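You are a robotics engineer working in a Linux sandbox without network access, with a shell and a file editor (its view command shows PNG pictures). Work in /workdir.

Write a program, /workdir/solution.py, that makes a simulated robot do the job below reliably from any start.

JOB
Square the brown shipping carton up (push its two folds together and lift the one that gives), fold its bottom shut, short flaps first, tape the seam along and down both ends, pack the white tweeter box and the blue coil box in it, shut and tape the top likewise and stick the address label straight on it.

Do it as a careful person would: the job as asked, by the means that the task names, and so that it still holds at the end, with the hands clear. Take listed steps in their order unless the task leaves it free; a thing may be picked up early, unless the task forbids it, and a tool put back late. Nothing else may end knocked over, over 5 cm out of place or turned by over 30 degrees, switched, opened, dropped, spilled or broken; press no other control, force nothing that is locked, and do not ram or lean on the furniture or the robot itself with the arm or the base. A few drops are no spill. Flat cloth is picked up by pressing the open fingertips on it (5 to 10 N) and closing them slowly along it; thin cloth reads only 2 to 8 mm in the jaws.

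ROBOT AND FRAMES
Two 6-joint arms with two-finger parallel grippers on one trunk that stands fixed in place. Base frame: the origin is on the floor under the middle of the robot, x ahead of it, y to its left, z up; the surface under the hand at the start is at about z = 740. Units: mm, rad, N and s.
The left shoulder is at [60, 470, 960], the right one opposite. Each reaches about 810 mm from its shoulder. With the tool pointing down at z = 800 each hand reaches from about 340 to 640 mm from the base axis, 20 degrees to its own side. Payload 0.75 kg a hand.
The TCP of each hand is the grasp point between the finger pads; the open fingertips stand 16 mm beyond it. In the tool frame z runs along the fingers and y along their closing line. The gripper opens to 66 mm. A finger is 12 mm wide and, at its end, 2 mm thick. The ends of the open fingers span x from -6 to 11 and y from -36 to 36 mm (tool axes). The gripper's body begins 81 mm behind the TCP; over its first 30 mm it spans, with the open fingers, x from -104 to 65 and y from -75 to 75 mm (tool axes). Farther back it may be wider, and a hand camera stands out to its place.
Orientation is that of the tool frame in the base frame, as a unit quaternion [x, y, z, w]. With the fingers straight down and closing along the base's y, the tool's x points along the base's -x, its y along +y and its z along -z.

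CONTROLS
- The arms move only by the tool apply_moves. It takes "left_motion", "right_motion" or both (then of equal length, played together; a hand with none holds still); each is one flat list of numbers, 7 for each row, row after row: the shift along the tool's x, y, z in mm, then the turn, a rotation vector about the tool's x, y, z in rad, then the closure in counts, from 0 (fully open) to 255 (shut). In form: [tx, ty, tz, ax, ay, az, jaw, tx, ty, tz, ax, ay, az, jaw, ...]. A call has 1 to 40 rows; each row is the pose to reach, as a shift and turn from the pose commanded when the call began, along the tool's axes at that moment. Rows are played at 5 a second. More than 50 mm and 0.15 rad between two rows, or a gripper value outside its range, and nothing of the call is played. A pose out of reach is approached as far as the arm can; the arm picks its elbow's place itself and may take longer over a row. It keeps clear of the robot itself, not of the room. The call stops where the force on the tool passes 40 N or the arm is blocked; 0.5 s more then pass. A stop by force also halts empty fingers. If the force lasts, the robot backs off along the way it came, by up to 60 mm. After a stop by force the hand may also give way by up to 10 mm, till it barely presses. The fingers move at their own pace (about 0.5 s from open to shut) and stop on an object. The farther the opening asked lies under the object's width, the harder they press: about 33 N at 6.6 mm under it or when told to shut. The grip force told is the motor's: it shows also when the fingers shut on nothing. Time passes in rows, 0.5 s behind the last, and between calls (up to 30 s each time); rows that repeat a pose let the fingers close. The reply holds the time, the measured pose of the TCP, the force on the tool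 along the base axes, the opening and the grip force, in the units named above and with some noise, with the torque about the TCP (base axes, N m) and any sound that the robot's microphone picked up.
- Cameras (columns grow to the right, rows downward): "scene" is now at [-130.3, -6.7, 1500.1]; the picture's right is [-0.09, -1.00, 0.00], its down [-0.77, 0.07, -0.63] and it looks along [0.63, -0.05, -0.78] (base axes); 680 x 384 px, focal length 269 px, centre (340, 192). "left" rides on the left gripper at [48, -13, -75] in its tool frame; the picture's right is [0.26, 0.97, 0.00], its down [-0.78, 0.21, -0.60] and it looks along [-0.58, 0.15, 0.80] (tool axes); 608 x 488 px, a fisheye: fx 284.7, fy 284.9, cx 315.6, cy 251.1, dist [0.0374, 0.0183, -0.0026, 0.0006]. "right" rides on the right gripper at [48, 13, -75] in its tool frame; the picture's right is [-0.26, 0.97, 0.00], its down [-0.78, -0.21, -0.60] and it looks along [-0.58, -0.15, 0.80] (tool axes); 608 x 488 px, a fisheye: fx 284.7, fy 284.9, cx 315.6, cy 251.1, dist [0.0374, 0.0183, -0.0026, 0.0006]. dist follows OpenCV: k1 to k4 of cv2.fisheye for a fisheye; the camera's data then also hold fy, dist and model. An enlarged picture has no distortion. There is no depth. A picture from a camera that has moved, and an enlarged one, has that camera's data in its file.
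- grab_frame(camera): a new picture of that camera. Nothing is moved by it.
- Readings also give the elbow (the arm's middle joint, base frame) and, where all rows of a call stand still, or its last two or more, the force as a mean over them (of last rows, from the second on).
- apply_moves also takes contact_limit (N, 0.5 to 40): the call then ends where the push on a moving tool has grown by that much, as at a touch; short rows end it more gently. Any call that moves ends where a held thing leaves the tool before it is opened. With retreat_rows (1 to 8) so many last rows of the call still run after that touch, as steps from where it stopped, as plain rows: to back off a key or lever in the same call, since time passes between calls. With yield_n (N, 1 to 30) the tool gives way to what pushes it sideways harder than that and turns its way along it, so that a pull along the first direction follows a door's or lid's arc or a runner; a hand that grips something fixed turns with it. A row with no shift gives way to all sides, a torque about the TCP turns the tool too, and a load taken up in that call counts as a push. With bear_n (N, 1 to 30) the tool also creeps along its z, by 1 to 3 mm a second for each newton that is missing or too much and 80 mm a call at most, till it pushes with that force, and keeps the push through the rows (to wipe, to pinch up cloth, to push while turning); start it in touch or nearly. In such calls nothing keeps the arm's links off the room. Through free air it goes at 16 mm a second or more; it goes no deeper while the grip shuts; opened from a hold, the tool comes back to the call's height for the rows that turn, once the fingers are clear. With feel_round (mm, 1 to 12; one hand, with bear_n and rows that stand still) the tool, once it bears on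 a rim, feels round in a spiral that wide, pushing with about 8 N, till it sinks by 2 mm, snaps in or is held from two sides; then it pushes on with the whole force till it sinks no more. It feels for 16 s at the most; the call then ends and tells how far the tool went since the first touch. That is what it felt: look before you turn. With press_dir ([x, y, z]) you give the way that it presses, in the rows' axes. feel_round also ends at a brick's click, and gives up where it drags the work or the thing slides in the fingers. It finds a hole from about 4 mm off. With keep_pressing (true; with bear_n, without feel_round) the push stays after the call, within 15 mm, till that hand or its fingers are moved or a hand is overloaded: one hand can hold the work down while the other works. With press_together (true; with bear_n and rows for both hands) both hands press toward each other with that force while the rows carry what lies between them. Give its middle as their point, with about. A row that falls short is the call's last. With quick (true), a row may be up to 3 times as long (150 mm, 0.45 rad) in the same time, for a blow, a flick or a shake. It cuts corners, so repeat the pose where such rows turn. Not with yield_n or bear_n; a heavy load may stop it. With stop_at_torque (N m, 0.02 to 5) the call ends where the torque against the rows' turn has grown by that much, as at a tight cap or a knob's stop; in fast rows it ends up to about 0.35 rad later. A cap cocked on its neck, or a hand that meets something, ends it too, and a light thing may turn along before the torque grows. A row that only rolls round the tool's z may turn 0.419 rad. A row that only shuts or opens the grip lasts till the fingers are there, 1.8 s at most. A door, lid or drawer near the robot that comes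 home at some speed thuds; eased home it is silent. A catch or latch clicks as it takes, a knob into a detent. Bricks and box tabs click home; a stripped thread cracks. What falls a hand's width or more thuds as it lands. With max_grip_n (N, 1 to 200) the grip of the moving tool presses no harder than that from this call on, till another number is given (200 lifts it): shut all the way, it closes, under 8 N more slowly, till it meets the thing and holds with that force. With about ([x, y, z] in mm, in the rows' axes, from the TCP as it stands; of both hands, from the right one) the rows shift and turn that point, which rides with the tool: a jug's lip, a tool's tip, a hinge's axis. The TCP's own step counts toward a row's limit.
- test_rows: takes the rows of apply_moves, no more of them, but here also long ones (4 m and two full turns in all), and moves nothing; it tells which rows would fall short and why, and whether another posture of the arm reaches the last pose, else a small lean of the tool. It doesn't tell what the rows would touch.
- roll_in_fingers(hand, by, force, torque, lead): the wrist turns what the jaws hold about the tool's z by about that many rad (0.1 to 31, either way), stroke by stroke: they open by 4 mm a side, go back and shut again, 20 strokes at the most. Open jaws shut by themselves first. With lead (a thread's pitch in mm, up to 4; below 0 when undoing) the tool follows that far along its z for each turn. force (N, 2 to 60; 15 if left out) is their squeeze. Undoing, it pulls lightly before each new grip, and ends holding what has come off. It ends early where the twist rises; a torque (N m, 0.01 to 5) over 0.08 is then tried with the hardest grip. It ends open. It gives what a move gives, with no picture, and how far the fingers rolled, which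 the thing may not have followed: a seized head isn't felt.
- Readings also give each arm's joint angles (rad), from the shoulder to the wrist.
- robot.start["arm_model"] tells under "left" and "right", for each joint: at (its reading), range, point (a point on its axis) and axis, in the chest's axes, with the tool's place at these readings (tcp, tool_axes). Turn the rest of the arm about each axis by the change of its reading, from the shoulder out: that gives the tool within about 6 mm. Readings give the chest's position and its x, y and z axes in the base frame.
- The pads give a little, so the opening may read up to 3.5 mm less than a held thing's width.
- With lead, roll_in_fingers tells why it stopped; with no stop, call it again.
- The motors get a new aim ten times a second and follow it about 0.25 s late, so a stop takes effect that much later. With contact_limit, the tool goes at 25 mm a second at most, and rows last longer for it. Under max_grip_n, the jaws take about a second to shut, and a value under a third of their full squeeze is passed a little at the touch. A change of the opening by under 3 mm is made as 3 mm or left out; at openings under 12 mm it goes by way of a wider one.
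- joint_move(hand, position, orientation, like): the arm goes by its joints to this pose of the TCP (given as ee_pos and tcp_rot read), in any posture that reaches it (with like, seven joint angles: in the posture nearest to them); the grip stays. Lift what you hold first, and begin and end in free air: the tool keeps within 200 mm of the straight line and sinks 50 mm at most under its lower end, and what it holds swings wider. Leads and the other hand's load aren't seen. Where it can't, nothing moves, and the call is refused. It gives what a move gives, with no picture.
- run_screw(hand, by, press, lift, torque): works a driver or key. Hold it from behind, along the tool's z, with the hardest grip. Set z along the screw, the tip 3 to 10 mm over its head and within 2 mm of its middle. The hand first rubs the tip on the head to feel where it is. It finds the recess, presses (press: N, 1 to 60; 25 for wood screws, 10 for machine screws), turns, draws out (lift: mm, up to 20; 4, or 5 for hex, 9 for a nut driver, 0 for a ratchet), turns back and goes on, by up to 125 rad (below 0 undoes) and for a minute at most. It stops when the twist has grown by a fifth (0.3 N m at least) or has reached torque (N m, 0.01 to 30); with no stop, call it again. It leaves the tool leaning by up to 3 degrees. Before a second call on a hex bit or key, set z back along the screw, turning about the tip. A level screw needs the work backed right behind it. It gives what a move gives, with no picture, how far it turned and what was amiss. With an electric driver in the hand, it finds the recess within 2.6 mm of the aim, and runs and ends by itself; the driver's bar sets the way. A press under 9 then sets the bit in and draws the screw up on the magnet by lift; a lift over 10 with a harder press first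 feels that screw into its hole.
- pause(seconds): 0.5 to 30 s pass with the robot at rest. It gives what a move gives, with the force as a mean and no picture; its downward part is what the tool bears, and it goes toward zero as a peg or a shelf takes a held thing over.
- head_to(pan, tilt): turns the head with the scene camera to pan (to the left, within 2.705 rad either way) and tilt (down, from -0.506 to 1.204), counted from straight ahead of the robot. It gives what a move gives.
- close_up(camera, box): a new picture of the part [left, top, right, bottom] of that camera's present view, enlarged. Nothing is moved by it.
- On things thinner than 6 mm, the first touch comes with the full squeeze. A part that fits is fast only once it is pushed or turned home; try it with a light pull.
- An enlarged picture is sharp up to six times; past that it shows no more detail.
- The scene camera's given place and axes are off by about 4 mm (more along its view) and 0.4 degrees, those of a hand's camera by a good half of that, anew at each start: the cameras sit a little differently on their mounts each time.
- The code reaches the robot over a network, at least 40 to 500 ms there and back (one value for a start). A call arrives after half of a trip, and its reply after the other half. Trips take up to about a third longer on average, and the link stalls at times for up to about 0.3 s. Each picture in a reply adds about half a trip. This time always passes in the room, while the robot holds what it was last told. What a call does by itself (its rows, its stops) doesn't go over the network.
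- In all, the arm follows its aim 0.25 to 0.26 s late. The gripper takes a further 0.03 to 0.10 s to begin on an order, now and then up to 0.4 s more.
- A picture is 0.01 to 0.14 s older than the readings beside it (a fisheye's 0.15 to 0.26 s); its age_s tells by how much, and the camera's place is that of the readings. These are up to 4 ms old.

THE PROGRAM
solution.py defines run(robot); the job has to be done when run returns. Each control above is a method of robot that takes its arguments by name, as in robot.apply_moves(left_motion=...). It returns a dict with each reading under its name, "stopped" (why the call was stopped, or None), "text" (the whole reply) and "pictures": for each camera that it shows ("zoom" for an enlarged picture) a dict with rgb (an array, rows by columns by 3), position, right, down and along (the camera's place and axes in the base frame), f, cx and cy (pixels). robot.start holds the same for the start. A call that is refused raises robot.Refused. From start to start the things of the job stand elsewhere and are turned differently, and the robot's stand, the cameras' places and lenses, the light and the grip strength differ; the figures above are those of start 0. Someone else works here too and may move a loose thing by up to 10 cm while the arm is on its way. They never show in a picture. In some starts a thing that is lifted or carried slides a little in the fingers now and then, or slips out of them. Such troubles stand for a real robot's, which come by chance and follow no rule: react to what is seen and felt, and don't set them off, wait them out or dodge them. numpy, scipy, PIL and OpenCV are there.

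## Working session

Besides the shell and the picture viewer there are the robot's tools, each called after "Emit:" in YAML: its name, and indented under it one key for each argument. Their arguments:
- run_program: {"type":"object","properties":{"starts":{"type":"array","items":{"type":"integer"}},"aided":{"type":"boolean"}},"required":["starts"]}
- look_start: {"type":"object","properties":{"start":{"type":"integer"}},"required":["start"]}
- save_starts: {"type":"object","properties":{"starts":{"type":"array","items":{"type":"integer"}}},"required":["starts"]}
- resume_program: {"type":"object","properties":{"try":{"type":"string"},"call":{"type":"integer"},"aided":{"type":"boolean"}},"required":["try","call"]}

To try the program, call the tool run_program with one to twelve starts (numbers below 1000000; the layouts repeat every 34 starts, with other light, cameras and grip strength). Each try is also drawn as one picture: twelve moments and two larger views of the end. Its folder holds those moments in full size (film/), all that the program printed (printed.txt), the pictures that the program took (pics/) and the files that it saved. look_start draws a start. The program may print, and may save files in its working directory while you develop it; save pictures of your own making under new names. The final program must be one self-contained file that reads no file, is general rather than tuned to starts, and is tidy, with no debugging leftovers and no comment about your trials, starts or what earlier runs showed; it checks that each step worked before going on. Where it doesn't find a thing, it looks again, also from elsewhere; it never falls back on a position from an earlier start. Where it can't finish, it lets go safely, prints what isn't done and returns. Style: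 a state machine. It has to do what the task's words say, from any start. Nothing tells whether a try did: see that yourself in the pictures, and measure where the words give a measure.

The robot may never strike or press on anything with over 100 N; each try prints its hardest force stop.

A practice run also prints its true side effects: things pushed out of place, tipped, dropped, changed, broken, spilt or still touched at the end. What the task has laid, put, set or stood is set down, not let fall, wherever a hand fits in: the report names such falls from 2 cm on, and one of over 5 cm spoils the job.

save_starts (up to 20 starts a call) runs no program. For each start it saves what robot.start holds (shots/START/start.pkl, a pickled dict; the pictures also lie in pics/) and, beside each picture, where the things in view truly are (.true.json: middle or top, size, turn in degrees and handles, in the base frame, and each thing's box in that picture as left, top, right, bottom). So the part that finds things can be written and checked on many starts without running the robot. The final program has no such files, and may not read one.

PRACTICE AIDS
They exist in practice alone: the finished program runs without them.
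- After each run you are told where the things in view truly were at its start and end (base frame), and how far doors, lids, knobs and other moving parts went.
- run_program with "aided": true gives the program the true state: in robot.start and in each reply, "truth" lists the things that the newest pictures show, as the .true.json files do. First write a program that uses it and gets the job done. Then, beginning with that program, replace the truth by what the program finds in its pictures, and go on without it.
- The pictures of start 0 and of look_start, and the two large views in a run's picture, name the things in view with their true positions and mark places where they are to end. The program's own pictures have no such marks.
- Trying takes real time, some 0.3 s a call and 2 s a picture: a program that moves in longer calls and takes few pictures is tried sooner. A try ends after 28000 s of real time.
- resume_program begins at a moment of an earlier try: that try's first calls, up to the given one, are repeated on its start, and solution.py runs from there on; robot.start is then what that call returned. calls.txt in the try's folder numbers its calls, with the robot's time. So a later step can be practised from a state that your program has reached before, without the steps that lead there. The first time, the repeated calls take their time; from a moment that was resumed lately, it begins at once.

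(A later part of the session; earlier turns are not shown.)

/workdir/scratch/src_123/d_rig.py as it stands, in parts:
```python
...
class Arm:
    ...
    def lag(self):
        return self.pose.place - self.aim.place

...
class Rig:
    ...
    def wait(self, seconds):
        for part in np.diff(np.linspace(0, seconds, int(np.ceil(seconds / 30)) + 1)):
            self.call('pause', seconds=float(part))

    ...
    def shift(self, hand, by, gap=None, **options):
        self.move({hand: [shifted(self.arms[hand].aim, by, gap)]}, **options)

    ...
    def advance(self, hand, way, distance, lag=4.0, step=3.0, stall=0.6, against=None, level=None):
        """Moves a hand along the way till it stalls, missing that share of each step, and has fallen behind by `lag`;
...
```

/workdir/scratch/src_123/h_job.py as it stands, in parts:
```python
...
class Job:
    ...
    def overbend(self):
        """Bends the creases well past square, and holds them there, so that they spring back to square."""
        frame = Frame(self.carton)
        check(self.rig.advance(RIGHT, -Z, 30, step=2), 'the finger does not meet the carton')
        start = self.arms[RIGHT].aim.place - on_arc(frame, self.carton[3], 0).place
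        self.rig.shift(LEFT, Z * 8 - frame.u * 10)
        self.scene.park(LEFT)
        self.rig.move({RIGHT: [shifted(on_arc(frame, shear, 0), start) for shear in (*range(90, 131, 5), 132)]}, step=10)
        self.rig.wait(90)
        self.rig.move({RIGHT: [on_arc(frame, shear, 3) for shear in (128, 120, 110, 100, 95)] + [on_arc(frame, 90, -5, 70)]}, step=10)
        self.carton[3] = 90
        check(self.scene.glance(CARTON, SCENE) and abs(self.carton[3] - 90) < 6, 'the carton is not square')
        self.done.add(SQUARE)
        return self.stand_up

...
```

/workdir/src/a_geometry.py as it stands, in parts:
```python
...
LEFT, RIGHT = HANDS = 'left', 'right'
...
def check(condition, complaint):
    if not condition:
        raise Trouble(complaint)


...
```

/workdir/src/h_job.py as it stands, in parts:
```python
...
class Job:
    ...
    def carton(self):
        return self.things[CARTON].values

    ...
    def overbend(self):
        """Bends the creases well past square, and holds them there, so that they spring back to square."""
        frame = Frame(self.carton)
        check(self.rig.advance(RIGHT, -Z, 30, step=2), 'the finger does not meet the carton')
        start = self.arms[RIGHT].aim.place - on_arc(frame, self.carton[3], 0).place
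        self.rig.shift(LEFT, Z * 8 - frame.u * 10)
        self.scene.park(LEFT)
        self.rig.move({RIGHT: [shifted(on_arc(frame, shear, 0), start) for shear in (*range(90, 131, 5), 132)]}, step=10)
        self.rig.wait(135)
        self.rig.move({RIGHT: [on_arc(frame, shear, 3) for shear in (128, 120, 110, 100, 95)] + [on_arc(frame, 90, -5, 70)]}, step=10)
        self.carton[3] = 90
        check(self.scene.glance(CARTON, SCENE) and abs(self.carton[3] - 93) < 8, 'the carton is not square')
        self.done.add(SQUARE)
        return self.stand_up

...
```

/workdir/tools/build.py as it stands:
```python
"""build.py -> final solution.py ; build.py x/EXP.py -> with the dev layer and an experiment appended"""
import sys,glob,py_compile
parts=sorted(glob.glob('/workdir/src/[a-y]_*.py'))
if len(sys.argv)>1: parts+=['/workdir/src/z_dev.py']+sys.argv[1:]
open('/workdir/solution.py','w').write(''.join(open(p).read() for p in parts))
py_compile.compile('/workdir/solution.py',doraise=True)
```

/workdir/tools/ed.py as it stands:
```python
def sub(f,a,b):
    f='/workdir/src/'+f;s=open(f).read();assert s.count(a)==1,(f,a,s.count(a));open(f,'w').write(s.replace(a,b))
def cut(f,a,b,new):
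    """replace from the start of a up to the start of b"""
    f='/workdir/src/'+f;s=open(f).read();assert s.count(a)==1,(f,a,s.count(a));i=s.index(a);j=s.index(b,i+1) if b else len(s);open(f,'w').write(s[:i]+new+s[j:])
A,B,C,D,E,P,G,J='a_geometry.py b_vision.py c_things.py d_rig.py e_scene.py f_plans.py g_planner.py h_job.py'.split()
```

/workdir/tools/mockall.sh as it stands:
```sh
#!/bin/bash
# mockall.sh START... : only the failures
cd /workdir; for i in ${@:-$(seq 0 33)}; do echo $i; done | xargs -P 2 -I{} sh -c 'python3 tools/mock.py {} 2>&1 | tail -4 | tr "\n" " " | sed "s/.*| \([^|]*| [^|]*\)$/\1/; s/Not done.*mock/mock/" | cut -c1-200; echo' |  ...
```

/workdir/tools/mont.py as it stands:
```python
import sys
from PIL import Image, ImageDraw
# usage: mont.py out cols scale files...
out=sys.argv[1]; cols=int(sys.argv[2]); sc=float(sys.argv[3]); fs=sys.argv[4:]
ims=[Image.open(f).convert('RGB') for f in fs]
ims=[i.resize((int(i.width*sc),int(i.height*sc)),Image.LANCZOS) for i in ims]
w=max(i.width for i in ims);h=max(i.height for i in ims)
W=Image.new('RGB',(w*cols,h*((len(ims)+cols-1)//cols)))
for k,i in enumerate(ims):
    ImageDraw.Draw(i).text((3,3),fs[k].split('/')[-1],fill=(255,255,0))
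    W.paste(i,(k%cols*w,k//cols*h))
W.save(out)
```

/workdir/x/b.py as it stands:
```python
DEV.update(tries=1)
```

```bash
cd /workdir; cut -c1-200 runs/125_start107/log.txt; ls runs/125_start107/film runs/125_start107/pics; tail -25 runs/125_start107/calls.txt | cut -c1-160
```

```text
STATE overbend 234 t=0
  adv 240 12 r 490,-297,903 lag 4,-6,14 F4,-3,23
  m 241 l 371,-115,743 lag 1,1,-2 g0 F12,-21,-9
  m 242 l 238,229,1024 lag -2,-1,0 g0 F7,-10,3
  m 243 r 431,-205,860 lag 9,-7,10 g66 F10,-2,22
  m 249 r 487,-296,977 lag -1,-3,6 g66 F-3,0,-9
  see 250 carton 497,-302,-48,93 0.40/58 bw=78 lw=102 rw=102 C 510,-329,799 y-54 t31 I 451,-322,865
STATE find_carton 250 t=0
  m 251 r 300,-741,1043 lag -0,-1,-1 g66 F11,-12,5
  see 253 carton 195,-45,-91,-1 0.78/57  C 216,-828,126 y-66 t90 I 145,-860,82
  see 254 carton 242,-61,-104,30 0.00/0  C 216,-828,126 y-66 t90 I 145,-860,82
  see 255 carton 619,-224,-90,55 0.12/21  C 216,-828,126 y-66 t90 I 145,-860,82
  see 256 carton 638,-31,-31,85 0.07/12  C 216,-828,126 y-66 t90 I 145,-860,82
STATE take_fold 256 t=0
STATE lay_out 256 t=0
  see 257 carton 191,-116,-92 0.83/73  C 216,-828,126 y-66 t90 I 145,-860,82
runs/125_start107/film:
00_0s.png
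01_30s.png
02_62s.png
03_92s.png
04_126s.png
05_163s.png
06_212s.png
07_265s.png
08_332s.png
09_411s.png
10_526s.png
11_626s.png

runs/125_start107/pics:
272_zoom.json
272_zoom.png
293_zoom.json
293_zoom.png
295_scene.json
295_scene.png
296_zoom.json
296_zoom.png
297_zoom.json
297_zoom.png
298_zoom.json
298_zoom.png
299_zoom.json
299_zoom.png
300_zoom.json
300_zoom.png
233 449.3 s apply_moves
234 449.6 s close_up
235 450.8 s apply_moves
236 452.0 s apply_moves
237 453.1 s apply_moves
238 454.3 s apply_moves
239 455.4 s apply_moves
240 456.5 s apply_moves
241 458.1 s apply_moves
242 465.6 s apply_moves
243 470.6 s apply_moves
244 498.3 s pause
245 526.0 s pause
246 553.8 s pause
247 581.5 s pause
248 609.2 s pause
249 614.8 s apply_moves
250 615.0 s close_up
251 622.9 s apply_moves
252 623.1 s grab_frame
253 623.5 s close_up
254 624.1 s close_up
255 624.6 s close_up
256 625.2 s close_up
257 625.7 s close_up
```

View /workdir/runs/125_start107/film.png

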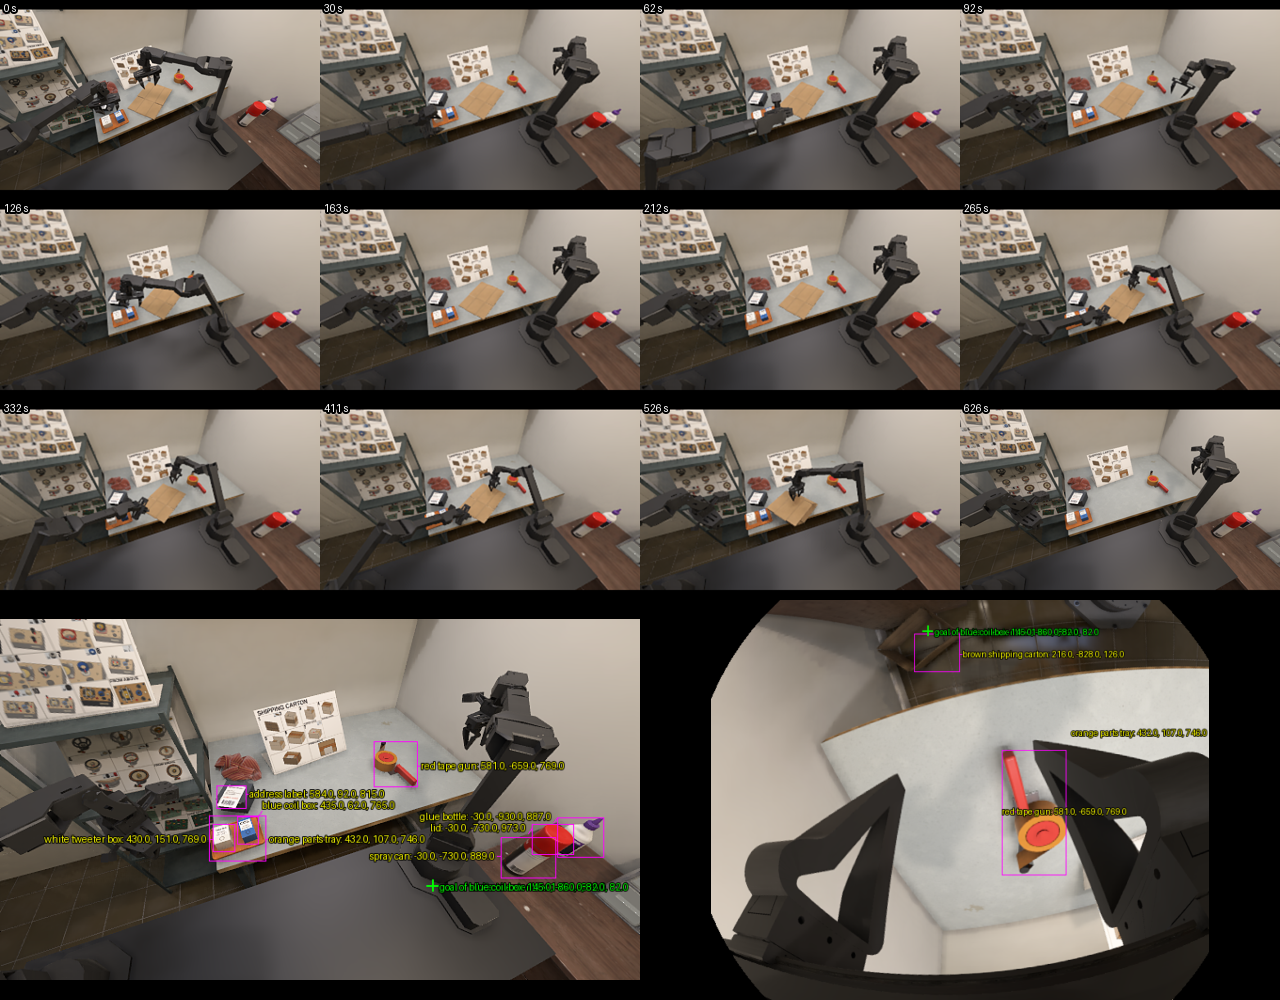

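```bash
cd /workdir; python3 tools/mont.py scratch/m.png 2 1 runs/125_start107/pics/272_zoom.png runs/125_start107/pics/293_zoom.png runs/125_start107/film/10_526s.png; for r in runs/123_start1* runs/119_start*; do echo -n "$(basename $r): "; awk '/STATE overbend/{o=1;next} /STATE/{o=0} o&&(/adv/||/^  m .* r /){ $1="";$2=""; printf "%s |", $0}' $r/log.txt; echo; done | cut -c1-190
```

```text
123_start106: 
123_start107:   8 r 490,-297,903 lag 4,-6,10 F13,-0,21 |  r 426,-201,860 lag 4,-3,6 g66 F9,1,17 |  r 488,-296,976 lag 0,-2,5 g66 F-2,0,-9 |
123_start109:   10 r 420,-315,901 lag 6,-7,11 F7,-4,24 |  r 384,-206,859 lag 4,-2,7 g66 F-6,-9,11 |  r 418,-315,974 lag -2,1,3 g66 F1,-0,-8 |
123_start112:   12 r 399,-351,900 lag 2,-5,11 F-4,-5,22 |  r 397,-230,859 lag 2,-2,8 g66 F-10,-7,8 |  r 401,-349,975 lag -1,-5,4 g66 F2,1,-7 |
123_start116:   8 r 375,-347,902 lag 3,-1,10 F5,-4,24 |  r 368,-229,861 lag 1,0,6 g66 F-9,-6,6 |  r 376,-343,972 lag 0,-3,1 g66 F-0,2,-9 |
123_start117:   10 r 374,-349,899 lag 3,-7,9 F-1,-7,25 |  r 365,-224,859 lag 1,-2,6 g66 F-8,-8,11 |  r 372,-339,972 lag -1,-2,1 g66 F0,1,-8 |
123_start118:   10 r 415,-327,900 lag 4,-6,10 F-0,-5,24 |  r 381,-214,859 lag 3,-2,6 g66 F-6,-8,13 |  r 414,-324,974 lag 1,-1,3 g66 F2,1,-7 |
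123_start119:   10 r 397,-348,899 lag 0,-2,9 F2,-2,26 |  r 392,-239,857 lag -0,-4,5 g66 F-12,-10,10 |  r 395,-348,972 lag -2,0,1 g66 F-2,-0,-10 |
123_start120:   5.748979341491955 r 358,-372,897 lag 4,-22,3 F0,-23,18 |  r 353,-224,860 lag -1,-2,1 g66 F-9,-8,2 |  r 358,-355,973 lag -2,-3,2 g66 F0,0,-8 |
123_start121:   10 r 421,-311,899 lag 5,-6,8 F10,-3,21 |  r 383,-209,857 lag 4,-2,4 g66 F5,-3,19 |  r 422,-313,972 lag -3,3,1 g66 F-0,0,-9 |
123_start124:   10 r 432,-327,899 lag 3,-8,8 F-0,-7,19 |  r 394,-213,857 lag 3,-3,4 g66 F-1,-4,10 |  r 431,-321,972 lag 0,1,1 g66 F2,1,-7 |
123_start130:   8 r 356,-342,900 lag 1,-1,8 F4,-2,23 |  r 354,-225,858 lag 2,1,3 g66 F-6,-4,4 |  r 356,-338,975 lag -2,1,4 g66 F0,2,-8 |
119_start69:   10 r 457,-311,899 lag 4,-6,9 F5,-6,23 |  r 407,-198,859 lag 2,2,6 g65 F-2,-2,13 |  r 454,-304,973 lag -2,2,2 g66 F3,2,-8 |
119_start70:   10 r 447,-333,899 lag 1,-3,9 F5,-3,22 |  r 441,-216,858 lag 1,-2,5 g66 F-12,-10,9 |  r 449,-324,971 lag -2,2,0 g66 F0,1,-9 |
119_start73: 
119_start76:   10 r 437,-320,900 lag 4,-9,10 F3,-5,21 |  r 408,-198,859 lag 2,-3,6 g66 F-12,-12,8 |  r 433,-307,973 lag -2,2,2 g66 F2,2,-8 |
119_start79:   10 r 414,-338,899 lag 4,-2,9 F7,-2,21 |  r 390,-226,857 lag 3,0,5 g66 F-9,-8,8 |  r 415,-334,970 lag -0,3,-1 g66 F-1,1,-9 |
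119_start80:   8 r 379,-332,900 lag 3,-6,8 F-3,-7,18 |  r 360,-216,859 lag 0,-2,5 g66 F-11,-11,8 |  r 380,-329,972 lag 1,-1,1 g66 F1,1,-10 |
119_start81:   7.185982625620083 r 340,-349,900 lag 6,-4,7 F2,-4,13 |  r 336,-230,858 lag 4,1,3 g66 F-8,-7,3 |  r 342,-347,976 lag 2,-2,5 g66 F1,1,-9 |
119_start86:   5.887861228848693 r 357,-359,901 lag 4,-10,7 F2,-13,28 |  r 355,-236,860 lag -1,-2,3 g66 F-10,-10,9 |  r 353,-349,971 lag -3,2,-0 g66 F2,2,-9 |
119_start92:   8 r 440,-294,900 lag 6,-9,7 F2,-8,20 |  r 399,-179,859 lag 2,-1,4 g66 F-9,-10,13 |  r 434,-290,970 lag -2,0,-1 g66 F0,1,-9 |
119_start93:   5.3467190619976295 r 345,-373,900 lag 1,-2,5 F-2,-3,17 |  r 354,-257,858 lag -1,-0,1 g66 F-8,-6,5 |  r 344,-367,970 lag -3,0,-1 g66 F1,1,-10 |
119_start96:   8 r 358,-344,900 lag 3,-0,7 F1,-2,24 |  r 345,-229,858 lag 2,1,3 g66 F-6,-6,4 |  r 357,-340,975 lag -2,2,4 g66 F-0,0,-8 |
119_start99:   10 r 392,-358,901 lag 6,-8,10 F3,-8,26 |  r 375,-237,860 lag 3,-2,7 g66 F-11,-10,11 |  r 391,-357,974 lag 0,-3,3 g66 F-1,0,-10 |
```

View /workdir/scratch/m.png

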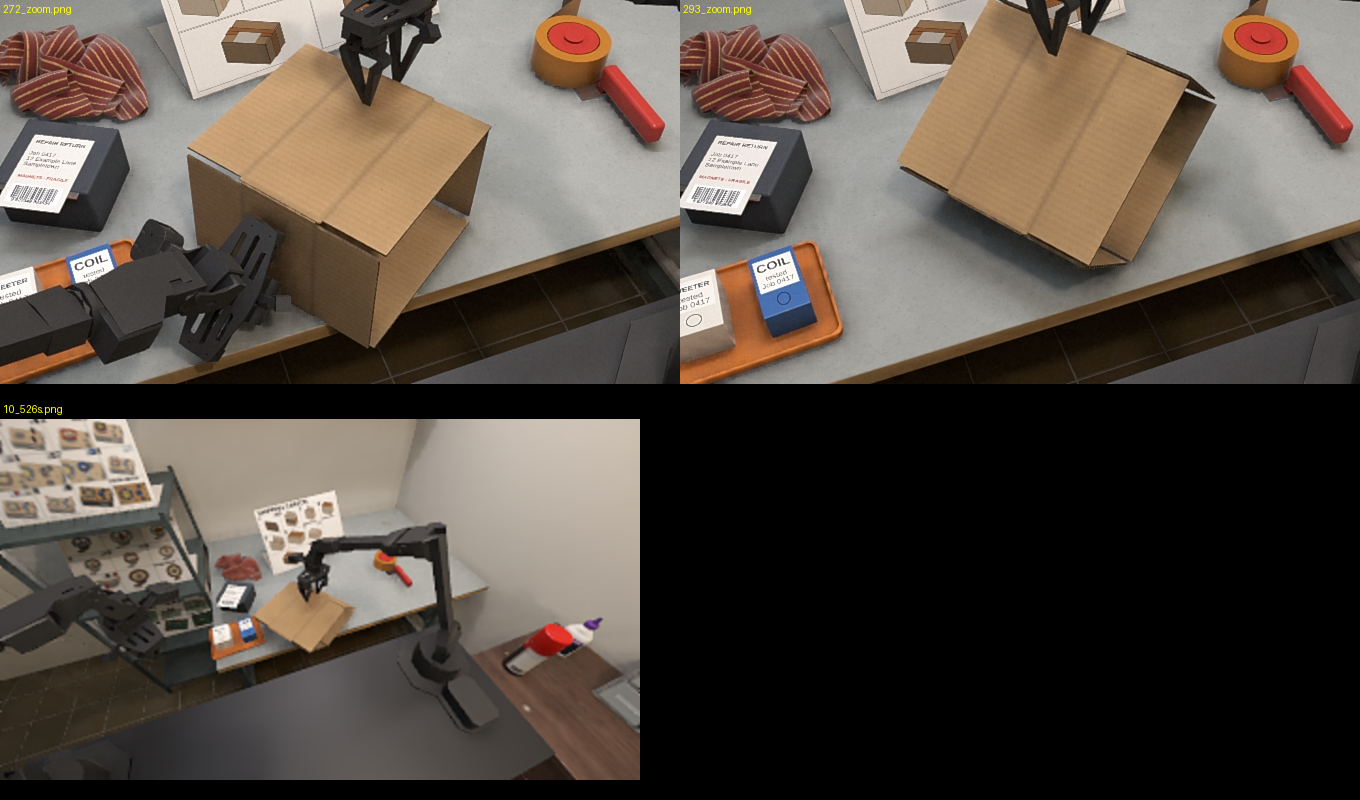

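```bash
cd /workdir; cd tools; python3 - <<'E'
from ed import *
sub(J, "self.rig.wait(135)", "self.rig.wait(90)")
sub(J, "abs(self.carton[3] - 93) < 8, 'the carton is not square'", "abs(self.carton[3] - 90) < 8, 'the carton is not square'")
sub(J, '''        check(self.rig.advance(RIGHT, -Z, 30, step=2), 'the finger does not meet the carton')
''', '''        check(self.rig.advance(RIGHT, -Z, 30, lag=3, step=2), 'the finger does not meet the carton')
        self.rig.shift(RIGHT, Z * max(self.arms[RIGHT].lag[2] - 7, 0))      # pressed harder, the fingertip digs into the card
''')
E
cd ..; python3 tools/build.py x/b.py; tools/mockall.sh 5 2 2>&1 | tail -3 | cut -c1-250; cat x/full.py; python3 tools/build.py x/full.py
```

```text
ok5(382) ok2(376) 
DEV.update(tries=5)
```

Emit:
run_program:
  starts: [155,141,138,126,147,127,133,135,103,114,108,154]
  aided: true

```text
start 155: the program ran to its end; ended at 531 s after 241 calls; force stops 0; side effects: ship tray was pushed out of place; picture: runs/126_start155/film.png
truly, at the start (base frame, mm): white tweeter box middle [385.0, 25.0, 769.0], turned -92.0 degrees; brown shipping carton inside top [479.0, -331.0, 818.0], turned -102.0 degrees; blue coil box middle [385.0, -65.0, 765.0], turned -88.0 degrees; address label middle [549.0, -25.0, 815.0], turned -90.0 degrees; orange parts tray middle [385.0, -20.0, 746.0], turned -90.0 degrees; brown shipping carton front bottom flap middle [436.0, -322.0, 742.0], turned to 0.0 degrees (shut 90.0, open 0.0); brown shipping carton left bottom flap middle [447.0, -288.0, 748.0], turned to 0.0 degrees (shut 90.0, open 0.0); brown shipping carton back bottom flap middle [406.0, -469.0, 751.0], turned to 0.0 degrees (shut 90.0, open 0.0); brown shipping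 carton left wall middle [530.0, -305.0, 748.0], turned to 2.0 degrees (shut 90.0, open 0.0); brown shipping carton back wall middle [493.0, -487.0, 751.0], turned to 178.0 degrees (shut 90.0, open 0.0); label feeder middle [575.0, -25.0, 777.0], turned -90.0 degrees; brown shipping carton left top flap middle [613.0, -322.0, 748.0], turned to 0.0 degrees (shut 90.0, open 0.0); brown shipping carton front top flap middle [610.0, -358.0, 742.0], turned to 0.0 degrees (shut 90.0, open 0.0); brown shipping carton back top flap middle [580.0, -505.0, 751.0], turned to 0.0 degrees (shut 90.0, open 0.0)
truly, at the end (base frame, mm): brown shipping carton middle [363.0, -693.0, 784.0], turned -69.0 degrees; white tweeter box middle [383.0, 97.0, 769.0], turned -92.0 degrees; blue coil box middle [382.0, 7.0, 765.0], turned -88.0 degrees; address label middle [549.0, -25.0, 815.0], turned -90.0 degrees; brown shipping carton back bottom flap middle [247.0, -665.0, 915.0], turned to 0.1 degrees (shut 90.0, open 0.0); brown shipping carton right bottom flap middle [304.0, -792.0, 888.0], turned to 0.0 degrees (shut 90.0, open 0.0); brown shipping carton back wall middle [329.0, -631.0, 921.0], turned to 83.7 degrees (shut 90.0, open 0.0); brown shipping carton right wall middle [383.0, -760.0, 893.0], turned to 96.3 degrees (shut 90.0, open 0.0); brown shipping carton back top flap middle [411.0, -598.0, 926.0], turned to 0.5 degrees (shut 90.0, open 0.0); brown shipping carton right top flap middle [462.0, -728.0, 898.0], turned to -0.1 degrees (shut 90.0, open 0.0); brown shipping carton front bottom flap middle [281.0, -727.0, 780.0], turned to 1.2 degrees (shut 90.0, open 0.0); brown shipping carton left bottom flap middle [231.0, -597.0, 807.0], turned to 1.1 degrees (shut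 90.0, open 0.0); brown shipping carton left wall middle [309.0, -565.0, 812.0], turned to 96.3 degrees (shut 90.0, open 0.0); brown shipping carton front top flap middle [445.0, -660.0, 791.0], turned to 1.4 degrees (shut 90.0, open 0.0); brown shipping carton left top flap middle [388.0, -533.0, 817.0], turned to -0.0 degrees (shut 90.0, open 0.0); red tape gun middle [480.0, -705.0, 769.0], turned 5.0 degrees
truly, parts that move: brown shipping carton front bottom flap turns from 90 (shut) to 0 (open) degrees: 0 at the start, 0 to 1.2 on the way, 1.2 at the end; brown shipping carton left bottom flap turns from 90 (shut) to 0 (open) degrees: 0 at the start, 0 to 1.5 on the way, 1.1 at the end; brown shipping carton back bottom flap turns from 90 (shut) to 0 (open) degrees: 0 at the start, 0 to 0.1 on the way, 0.1 at the end; brown shipping carton left wall turns from 90 (shut) to 0 (open) degrees: 2 at the start, 2 to 135 on the way, 96.3 at the end; brown shipping carton back wall turns from 90 (shut) to 0 (open) degrees: 178 at the start, 45 to 178 on the way, 83.7 at the end; brown shipping carton left top flap turns from 90 (shut) to 0 (open) degrees: 0 at the start, 0 to 0 on the way, -0 at the end; brown shipping carton front top flap turns from 90 (shut) to 0 (open) degrees: 0 at the start, 0 to 1.4 on the way, 1.4 at the end; brown shipping carton back top flap turns from 90 (shut) to 0 (open) degrees: 0 at the start, 0 to 0.6 on the way, 0.5 at the end
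survey 0 | make_room 61 | lay_out 90 | push_open 170 | raise_fold 202 | overbend 204 | overbend: the carton is not square
find_carton 217 | find_carton: the carton cannot be found
find_carton 223 | take_fold 228 | take_fold: the carton is out of reach
find_carton 229 | take_fold 234 | take_fold: the carton is out of reach
find_carton 235 | take_fold 240 | take_fold: the carton is out of reach
calls 241

start 141: the program ran to its end; ended at 1876 s after 866 calls; force stops 0; side effects: none; picture: runs/126_start141/film.png
truly, at the start (base frame, mm): brown shipping carton middle [470.0, -226.0, 742.0], turned -53.0 degrees; white tweeter box middle [432.0, 103.0, 769.0], turned -88.0 degrees; brown shipping carton inside top [435.0, -253.0, 818.0], turned -53.0 degrees; blue coil box middle [438.0, 14.0, 765.0], turned -84.0 degrees; address label middle [584.0, 92.0, 815.0], turned -118.0 degrees; brown shipping carton left bottom flap middle [381.0, -249.0, 748.0], turned to 0.0 degrees (shut 90.0, open 0.0); brown shipping carton left wall middle [449.0, -198.0, 748.0], turned to 2.0 degrees (shut 90.0, open 0.0); brown shipping carton front bottom flap middle [399.0, -279.0, 742.0], turned to 0.0 degrees (shut 90.0, open 0.0); brown shipping carton left top flap middle [517.0, -147.0, 748.0], turned to 0.0 degrees (shut 90.0, open 0.0); orange parts tray middle [435.0, 59.0, 746.0], turned -86.0 degrees; brown shipping carton front top flap middle [541.0, -173.0, 742.0], turned to 0.0 degrees (shut 90.0, open 0.0); brown shipping carton back bottom flap middle [489.0, -400.0, 751.0], turned to 0.0 degrees (shut 90.0, open 0.0); brown shipping carton back wall middle [560.0, -346.0, 751.0], turned to 178.0 degrees (shut 90.0, open 0.0);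 brown shipping carton back top flap middle [631.0, -293.0, 751.0], turned to 0.0 degrees (shut 90.0, open 0.0); label feeder middle [607.0, 79.0, 777.0], turned -118.0 degrees
truly, at the end (base frame, mm): brown shipping carton middle [448.0, -182.0, 792.0], turned -93.0 degrees; address label middle [345.0, -176.0, 845.0], turned 178.0 degrees; lid middle [-30.0, -730.0, 973.0], turned 90.0 degrees; spray can middle [-30.0, -730.0, 889.0], turned 90.0 degrees; orange parts tray middle [433.0, 59.0, 746.0], turned -86.0 degrees; brown shipping carton left wall middle [376.0, -68.0, 792.0], turned to 89.1 degrees (shut 90.0, open 0.0); brown shipping carton left top flap middle [375.0, -106.0, 839.0], turned to 90.0 degrees (shut 90.0, open 0.0); red tape gun middle [593.0, -652.0, 769.0], turned -2.0 degrees; glue bottle middle [-30.0, -930.0, 887.0], turned -180.0 degrees
truly, parts that move: brown shipping carton left bottom flap turns from 90 (shut) to 0 (open) degrees: 0 at the start, 0 to 159.1 on the way, 89.7 at the end; brown shipping carton left wall turns from 90 (shut) to 0 (open) degrees: 2 at the start, 2 to 135 on the way, 89.1 at the end; brown shipping carton front bottom flap turns from 90 (shut) to 0 (open) degrees: 0 at the start, 0 to 90.3 on the way, 90 at the end; brown shipping carton left top flap turns from 90 (shut) to 0 (open) degrees: 0 at the start, -1.3 to 158.7 on the way, 90 at the end; brown shipping carton front top flap turns from 90 (shut) to 0 (open) degrees: 0 at the start, -1 to 90.4 on the way, 90.1 at the end; brown shipping carton back bottom flap turns from 90 (shut) to 0 (open) degrees: 0 at the start, -35.5 to 90.3 on the way, 90 at the end; brown shipping carton back wall turns from 90 (shut) to 0 (open) degrees: 178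 at the start, 45 to 178 on the way, 90.9 at the end; brown shipping carton back top flap turns from 90 (shut) to 0 (open) degrees: 0 at the start, -31.2 to 90.3 on the way, 90.3 at the end
survey 0 | make_room 62 | lay_out 91 | push_open 106 | raise_fold 143 | overbend 145 | stand_up 157 | fold_short 184 | fold_long 220 | hold_flaps 240 | take_gun 263 | tape 276 | check_tape 298 | hold_flaps 301 | take_gun 381 | tape 393 | check_tape 415 | lay_over 418 | stand_up2 444 | pack2 471 | pack2 509 | fold_short2 526 | fold_long2 583 | hold_flaps2 603 | take_gun2 627 | tape2 640 | check_tape2 662 | hold_flaps2 665 | take_gun2 741 | tape2 754 | check_tape2 776 | take_label2 779 | lay_label2 793 | press_label2 820 | tidy_up2 848 | The job is done.
calls 866

start 138: the program ran to its end; ended at 2266 s after 877 calls; force stops 0; side effects: none; picture: runs/126_start138/film.png
truly, at the start (base frame, mm): brown shipping carton middle [478.0, -288.0, 742.0], turned -83.0 degrees; white tweeter box middle [444.0, 1.0, 769.0], turned 75.0 degrees; brown shipping carton inside top [434.0, -293.0, 818.0], turned -83.0 degrees; blue coil box middle [465.0, 89.0, 765.0], turned 79.0 degrees; address label middle [606.0, -27.0, 815.0], turned -103.0 degrees; brown shipping carton back bottom flap middle [409.0, -448.0, 751.0], turned to 0.0 degrees (shut 90.0, open 0.0); brown shipping carton back wall middle [497.0, -437.0, 751.0], turned to 178.0 degrees (shut 90.0, open 0.0); brown shipping carton front bottom flap middle [390.0, -299.0, 742.0], turned to 0.0 degrees (shut 90.0, open 0.0); brown shipping carton left bottom flap middle [390.0, -264.0, 748.0], turned to 0.0 degrees (shut 90.0, open 0.0); orange parts tray middle [454.0, 45.0, 746.0], turned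 77.0 degrees; brown shipping carton left wall middle [474.0, -253.0, 748.0], turned to 2.0 degrees (shut 90.0, open 0.0); brown shipping carton back top flap middle [585.0, -426.0, 751.0], turned to 0.0 degrees (shut 90.0, open 0.0); brown shipping carton front top flap middle [567.0, -277.0, 742.0], turned to 0.0 degrees (shut 90.0, open 0.0); brown shipping carton left top flap middle [558.0, -242.0, 748.0], turned to 0.0 degrees (shut 90.0, open 0.0); red tape gun middle [518.0, -627.0, 769.0], turned -11.0 degrees; label feeder middle [632.0, -32.0, 777.0], turned -103.0 degrees
truly, at the end (base frame, mm): brown shipping carton middle [440.0, -186.0, 792.0], turned -92.0 degrees; address label middle [342.0, -179.0, 845.0], turned 178.0 degrees; lid middle [-30.0, -730.0, 973.0], turned 90.0 degrees; spray can middle [-30.0, -730.0, 889.0], turned 90.0 degrees; red tape gun middle [528.0, -632.0, 769.0], turned -12.0 degrees; orange parts tray middle [452.0, 44.0, 746.0], turned 76.0 degrees; brown shipping carton left wall middle [367.0, -70.0, 792.0], turned to 90.9 degrees (shut 90.0, open 0.0); brown shipping carton left top flap middle [365.0, -109.0, 839.0], turned to 89.8 degrees (shut 90.0, open 0.0); glue bottle middle [-30.0, -930.0, 887.0], turned -180.0 degrees
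truly, parts that move: brown shipping carton back bottom flap turns from 90 (shut) to 0 (open) degrees: 0 at the start, -30.5 to 90.3 on the way, 90 at the end; brown shipping carton back wall turns from 90 (shut) to 0 (open) degrees: 178 at the start, 45 to 178 on the way, 89.1 at the end; brown shipping carton front bottom flap turns from 90 (shut) to 0 (open) degrees: 0 at the start, 0 to 90.3 on the way, 90 at the end; brown shipping carton left bottom flap turns from 90 (shut) to 0 (open) degrees: 0 at the start, 0 to 159.8 on the way, 89.7 at the end; brown shipping carton left wall turns from 90 (shut) to 0 (open) degrees: 2 at the start, 2 to 135 on the way, 90.9 at the end; brown shipping carton back top flap turns from 90 (shut) to 0 (open) degrees: 0 at the start, -30.6 to 90.3 on the way, 90.1 at the end; brown shipping carton front top flap turns from 90 (shut) to 0 (open) degrees: 0 at the start, -0.7 to 90.3 on the way, 89.9 at the end; brown shipping carton left top flap turns from 90 (shut) to 0 (open) degrees: 0 at the start, -1.8 to 157.9 on the way, 89.8 at the end
survey 0 | make_room 61 | lay_out 90 | push_open 106 | raise_fold 143 | overbend 145 | stand_up 158 | fold_short 186 | fold_long 202 | hold_flaps 224 | take_gun 250 | tape 260 | check_tape 282 | hold_flaps 285 | take_gun 360 | tape 373 | check_tape 395 | lay_over 398 | stand_up2 421 | pack2 449 | pack2 489 | fold_short2 529 | fold_long2 588 | hold_flaps2 607 | take_gun2 631 | tape2 644 | check_tape2 666 | hold_flaps2 669 | take_gun2 749 | tape2 762 | check_tape2 784 | take_label2 787 | lay_label2 802 | press_label2 829 | tidy_up2 859 | The job is done.
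calls 877

start 126: the program ran to its end; ended at 2030 s after 958 calls; force stops 0; side effects: none; picture: runs/126_start126/film.png
truly, at the start (base frame, mm): white tweeter box middle [420.0, 30.0, 769.0], turned -105.0 degrees; brown shipping carton inside top [485.0, -270.0, 818.0], turned -104.0 degrees; blue coil box middle [399.0, -57.0, 765.0], turned -101.0 degrees; address label middle [568.0, 2.0, 815.0], turned -77.0 degrees; brown shipping carton front bottom flap middle [442.0, -260.0, 742.0], turned to 0.0 degrees (shut 90.0, open 0.0); brown shipping carton left bottom flap middle [454.0, -226.0, 748.0], turned to 0.0 degrees (shut 90.0, open 0.0); brown shipping carton back bottom flap middle [407.0, -405.0, 751.0], turned to 0.0 degrees (shut 90.0, open 0.0); orange parts tray middle [409.0, -13.0, 746.0], turned -103.0 degrees; brown shipping carton right bottom flap middle [403.0, -440.0, 744.0], turned to -0.0 degrees (shut 90.0, open 0.0); brown shipping carton left wall middle [537.0, -246.0, 748.0], turned to 2.0 degrees (shut 90.0, open 0.0); brown shipping carton back wall middle [494.0, -426.0, 751.0], turned to 178.0 degrees (shut 90.0, open 0.0); label feeder middle [593.0, 8.0, 777.0], turned -77.0 degrees; brown shipping carton left top flap middle [620.0, -266.0, 748.0], turned to 0.0 degrees (shut 90.0, open 0.0); brown shipping carton front top flap middle [615.0, -301.0, 742.0], turned to 0.0 degrees (shut 90.0, open 0.0); brown shipping carton back top flap middle [580.0, -447.0, 751.0], turned to 0.0 degrees (shut 90.0, open 0.0)
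truly, at the end (base frame, mm): brown shipping carton middle [443.0, -222.0, 792.0], turned -83.0 degrees; address label middle [343.0, -241.0, 845.0], turned -172.0 degrees; lid middle [-30.0, -730.0, 973.0], turned 90.0 degrees; spray can middle [-30.0, -730.0, 889.0], turned 90.0 degrees; red tape gun middle [542.0, -699.0, 769.0], turned -12.0 degrees; orange parts tray middle [411.0, -10.0, 746.0], turned -102.0 degrees; glue bottle middle [-30.0, -930.0, 887.0], turned -180.0 degrees; brown shipping carton left wall middle [353.0, -122.0, 792.0], turned to 88.8 degrees (shut 90.0, open 0.0); brown shipping carton left top flap middle [358.0, -160.0, 839.0], turned to 90.0 degrees (shut 90.0, open 0.0)
truly, parts that move: brown shipping carton front bottom flap turns from 90 (shut) to 0 (open) degrees: 0 at the start, 0 to 90.3 on the way, 90 at the end; brown shipping carton left bottom flap turns from 90 (shut) to 0 (open) degrees: 0 at the start, 0 to 159.8 on the way, 89.7 at the end; brown shipping carton back bottom flap turns from 90 (shut) to 0 (open) degrees: 0 at the start, -30.9 to 90.3 on the way, 90 at the end; brown shipping carton right bottom flap turns from 90 (shut) to 0 (open) degrees: -0 at the start, -0 to 154.4 on the way, 89.8 at the end; brown shipping carton left wall turns from 90 (shut) to 0 (open) degrees: 2 at the start, 2 to 135 on the way, 88.8 at the end; brown shipping carton back wall turns from 90 (shut) to 0 (open) degrees: 178 at the start, 45 to 178 on the way, 91.2 at the end; brown shipping carton left top flap turns from 90 (shut) to 0 (open) degrees: 0 at the start, -0.5 to 157 on the way, 90 at the end; brown shipping carton front top flap turns from 90 (shut) to 0 (open) degrees: 0 at the start, -3.1 to 90.3 on the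 way, 90.1 at the end
survey 0 | make_room 61 | lay_out 87 | push_open 156 | raise_fold 192 | overbend 194 | stand_up 207 | fold_short 233 | fold_long 271 | hold_flaps 291 | take_gun 313 | tape 326 | check_tape 348 | hold_flaps 351 | take_gun 433 | tape 446 | check_tape 468 | lay_over 471 | stand_up2 499 | pack2 529 | pack2 568 | fold_short2 585 | fold_long2 646 | hold_flaps2 667 | take_gun2 693 | tape2 706 | check_tape2 728 | hold_flaps2 731 | take_gun2 811 | tape2 824 | check_tape2 846 | take_label2 849 | lay_label2 888 | press_label2 912 | tidy_up2 940 | The job is done.
calls 958

start 147: the program ran to its end; ended at 2064 s after 861 calls; force stops 0; side effects: none; picture: runs/126_start147/film.png
truly, at the start (base frame, mm): white tweeter box middle [424.0, -78.0, 769.0], turned -170.0 degrees; brown shipping carton inside top [382.0, -333.0, 818.0], turned -98.0 degrees; blue coil box middle [336.0, -97.0, 765.0], turned -166.0 degrees; address label middle [556.0, -23.0, 815.0], turned -85.0 degrees; brown shipping carton left bottom flap middle [346.0, -292.0, 748.0], turned to 0.0 degrees (shut 90.0, open 0.0); brown shipping carton front bottom flap middle [338.0, -327.0, 742.0], turned to 0.0 degrees (shut 90.0, open 0.0); brown shipping carton back bottom flap middle [317.0, -475.0, 751.0], turned to 0.0 degrees (shut 90.0, open 0.0); brown shipping carton left wall middle [431.0, -304.0, 748.0], turned to 2.0 degrees (shut 90.0, open 0.0); brown shipping carton back wall middle [405.0, -487.0, 751.0], turned to 178.0 degrees (shut 90.0, open 0.0); brown shipping carton left top flap middle [515.0, -315.0, 748.0], turned to 0.0 degrees (shut 90.0, open 0.0); brown shipping carton front top flap middle [514.0, -351.0, 742.0], turned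 to 0.0 degrees (shut 90.0, open 0.0); brown shipping carton back top flap middle [494.0, -499.0, 751.0], turned to 0.0 degrees (shut 90.0, open 0.0); orange parts tray middle [380.0, -88.0, 746.0], turned -168.0 degrees
truly, at the end (base frame, mm): brown shipping carton middle [436.0, -263.0, 792.0], turned -78.0 degrees; address label middle [338.0, -284.0, 845.0], turned -167.0 degrees; lid middle [-80.0, -780.0, 973.0], turned 90.0 degrees; red tape gun middle [535.0, -712.0, 769.0], turned 23.0 degrees; spray can middle [-80.0, -780.0, 889.0], turned 90.0 degrees
truly, parts that move: brown shipping carton left bottom flap turns from 90 (shut) to 0 (open) degrees: 0 at the start, 0 to 159.4 on the way, 89.7 at the end; brown shipping carton front bottom flap turns from 90 (shut) to 0 (open) degrees: 0 at the start, 0 to 90.3 on the way, 90 at the end; brown shipping carton back bottom flap turns from 90 (shut) to 0 (open) degrees: 0 at the start, -30.4 to 90.3 on the way, 90 at the end; brown shipping carton left wall turns from 90 (shut) to 0 (open) degrees: 2 at the start, 2 to 135 on the way, 90 at the end; brown shipping carton back wall turns from 90 (shut) to 0 (open) degrees: 178 at the start, 45 to 178 on the way, 90 at the end; brown shipping carton left top flap turns from 90 (shut) to 0 (open) degrees: 0 at the start, 0 to 156.9 on the way, 89.9 at the end; brown shipping carton front top flap turns from 90 (shut) to 0 (open) degrees: 0 at the start, -1.3 to 90.3 on the way, 90 at the end; brown shipping carton back top flap turns from 90 (shut) to 0 (open) degrees: 0 at the start, -30.6 to 90.3 on the way, 90.2 at the end
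survey 0 | make_room 61 | lay_out 90 | push_open 119 | raise_fold 155 | overbend 157 | stand_up 170 | fold_short 197 | fold_long 213 | hold_flaps 231 | take_gun 255 | tape 268 | check_tape 290 | hold_flaps 293 | take_gun 372 | tape 385 | check_tape 407 | lay_over 410 | stand_up2 433 | pack2 461 | pack2 500 | fold_short2 517 | fold_long2 552 | hold_flaps2 571 | take_gun2 596 | tape2 609 | check_tape2 631 | hold_flaps2 634 | take_gun2 710 | tape2 723 | check_tape2 745 | take_label2 748 | lay_label2 783 | press_label2 810 | tidy_up2 840 | The job is done.
calls 861

start 127: the program ran to its end; ended at 2508 s after 1001 calls; force stops 0; side effects: none; picture: runs/126_start127/film.png
truly, at the start (base frame, mm): brown shipping carton middle [420.0, -355.0, 742.0], turned -90.0 degrees; white tweeter box middle [311.0, -151.0, 769.0], turned 88.0 degrees; brown shipping carton inside top [375.0, -355.0, 818.0], turned -90.0 degrees; blue coil box middle [311.0, -61.0, 765.0], turned 92.0 degrees; address label middle [499.0, -25.0, 815.0], turned -90.0 degrees; brown shipping carton back bottom flap middle [331.0, -505.0, 751.0], turned to 0.0 degrees (shut 90.0, open 0.0); brown shipping carton back wall middle [420.0, -505.0, 751.0], turned to 178.0 degrees (shut 90.0, open 0.0); orange parts tray middle [311.0, -106.0, 746.0], turned 90.0 degrees; brown shipping carton front bottom flap middle [331.0, -355.0, 742.0], turned to 0.0 degrees (shut 90.0, open 0.0); label feeder middle [525.0, -25.0, 777.0], turned -90.0 degrees; brown shipping carton left bottom flap middle [335.0, -320.0, 748.0], turned to 0.0 degrees (shut 90.0, open 0.0); brown shipping carton left wall middle [420.0, -320.0, 748.0], turned to 2.0 degrees (shut 90.0, open 0.0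); brown shipping carton back top flap middle [509.0, -505.0, 751.0], turned to 0.0 degrees (shut 90.0, open 0.0); brown shipping carton front top flap middle [509.0, -355.0, 742.0], turned to 0.0 degrees (shut 90.0, open 0.0); brown shipping carton left top flap middle [505.0, -320.0, 748.0], turned to 0.0 degrees (shut 90.0, open 0.0); red tape gun middle [430.0, -705.0, 769.0], turned 5.0 degrees
truly, at the end (base frame, mm): brown shipping carton middle [394.0, -312.0, 792.0], turned -90.0 degrees; address label middle [292.0, -308.0, 845.0], turned 180.0 degrees; red tape gun middle [429.0, -703.0, 769.0], turned 5.0 degrees; brown shipping carton right wall middle [318.0, -425.0, 792.0], turned to 89.7 degrees (shut 90.0, open 0.0); brown shipping carton right top flap middle [318.0, -386.0, 839.0], turned to 89.8 degrees (shut 90.0, open 0.0); lid middle [-130.0, -780.0, 973.0], turned 90.0 degrees
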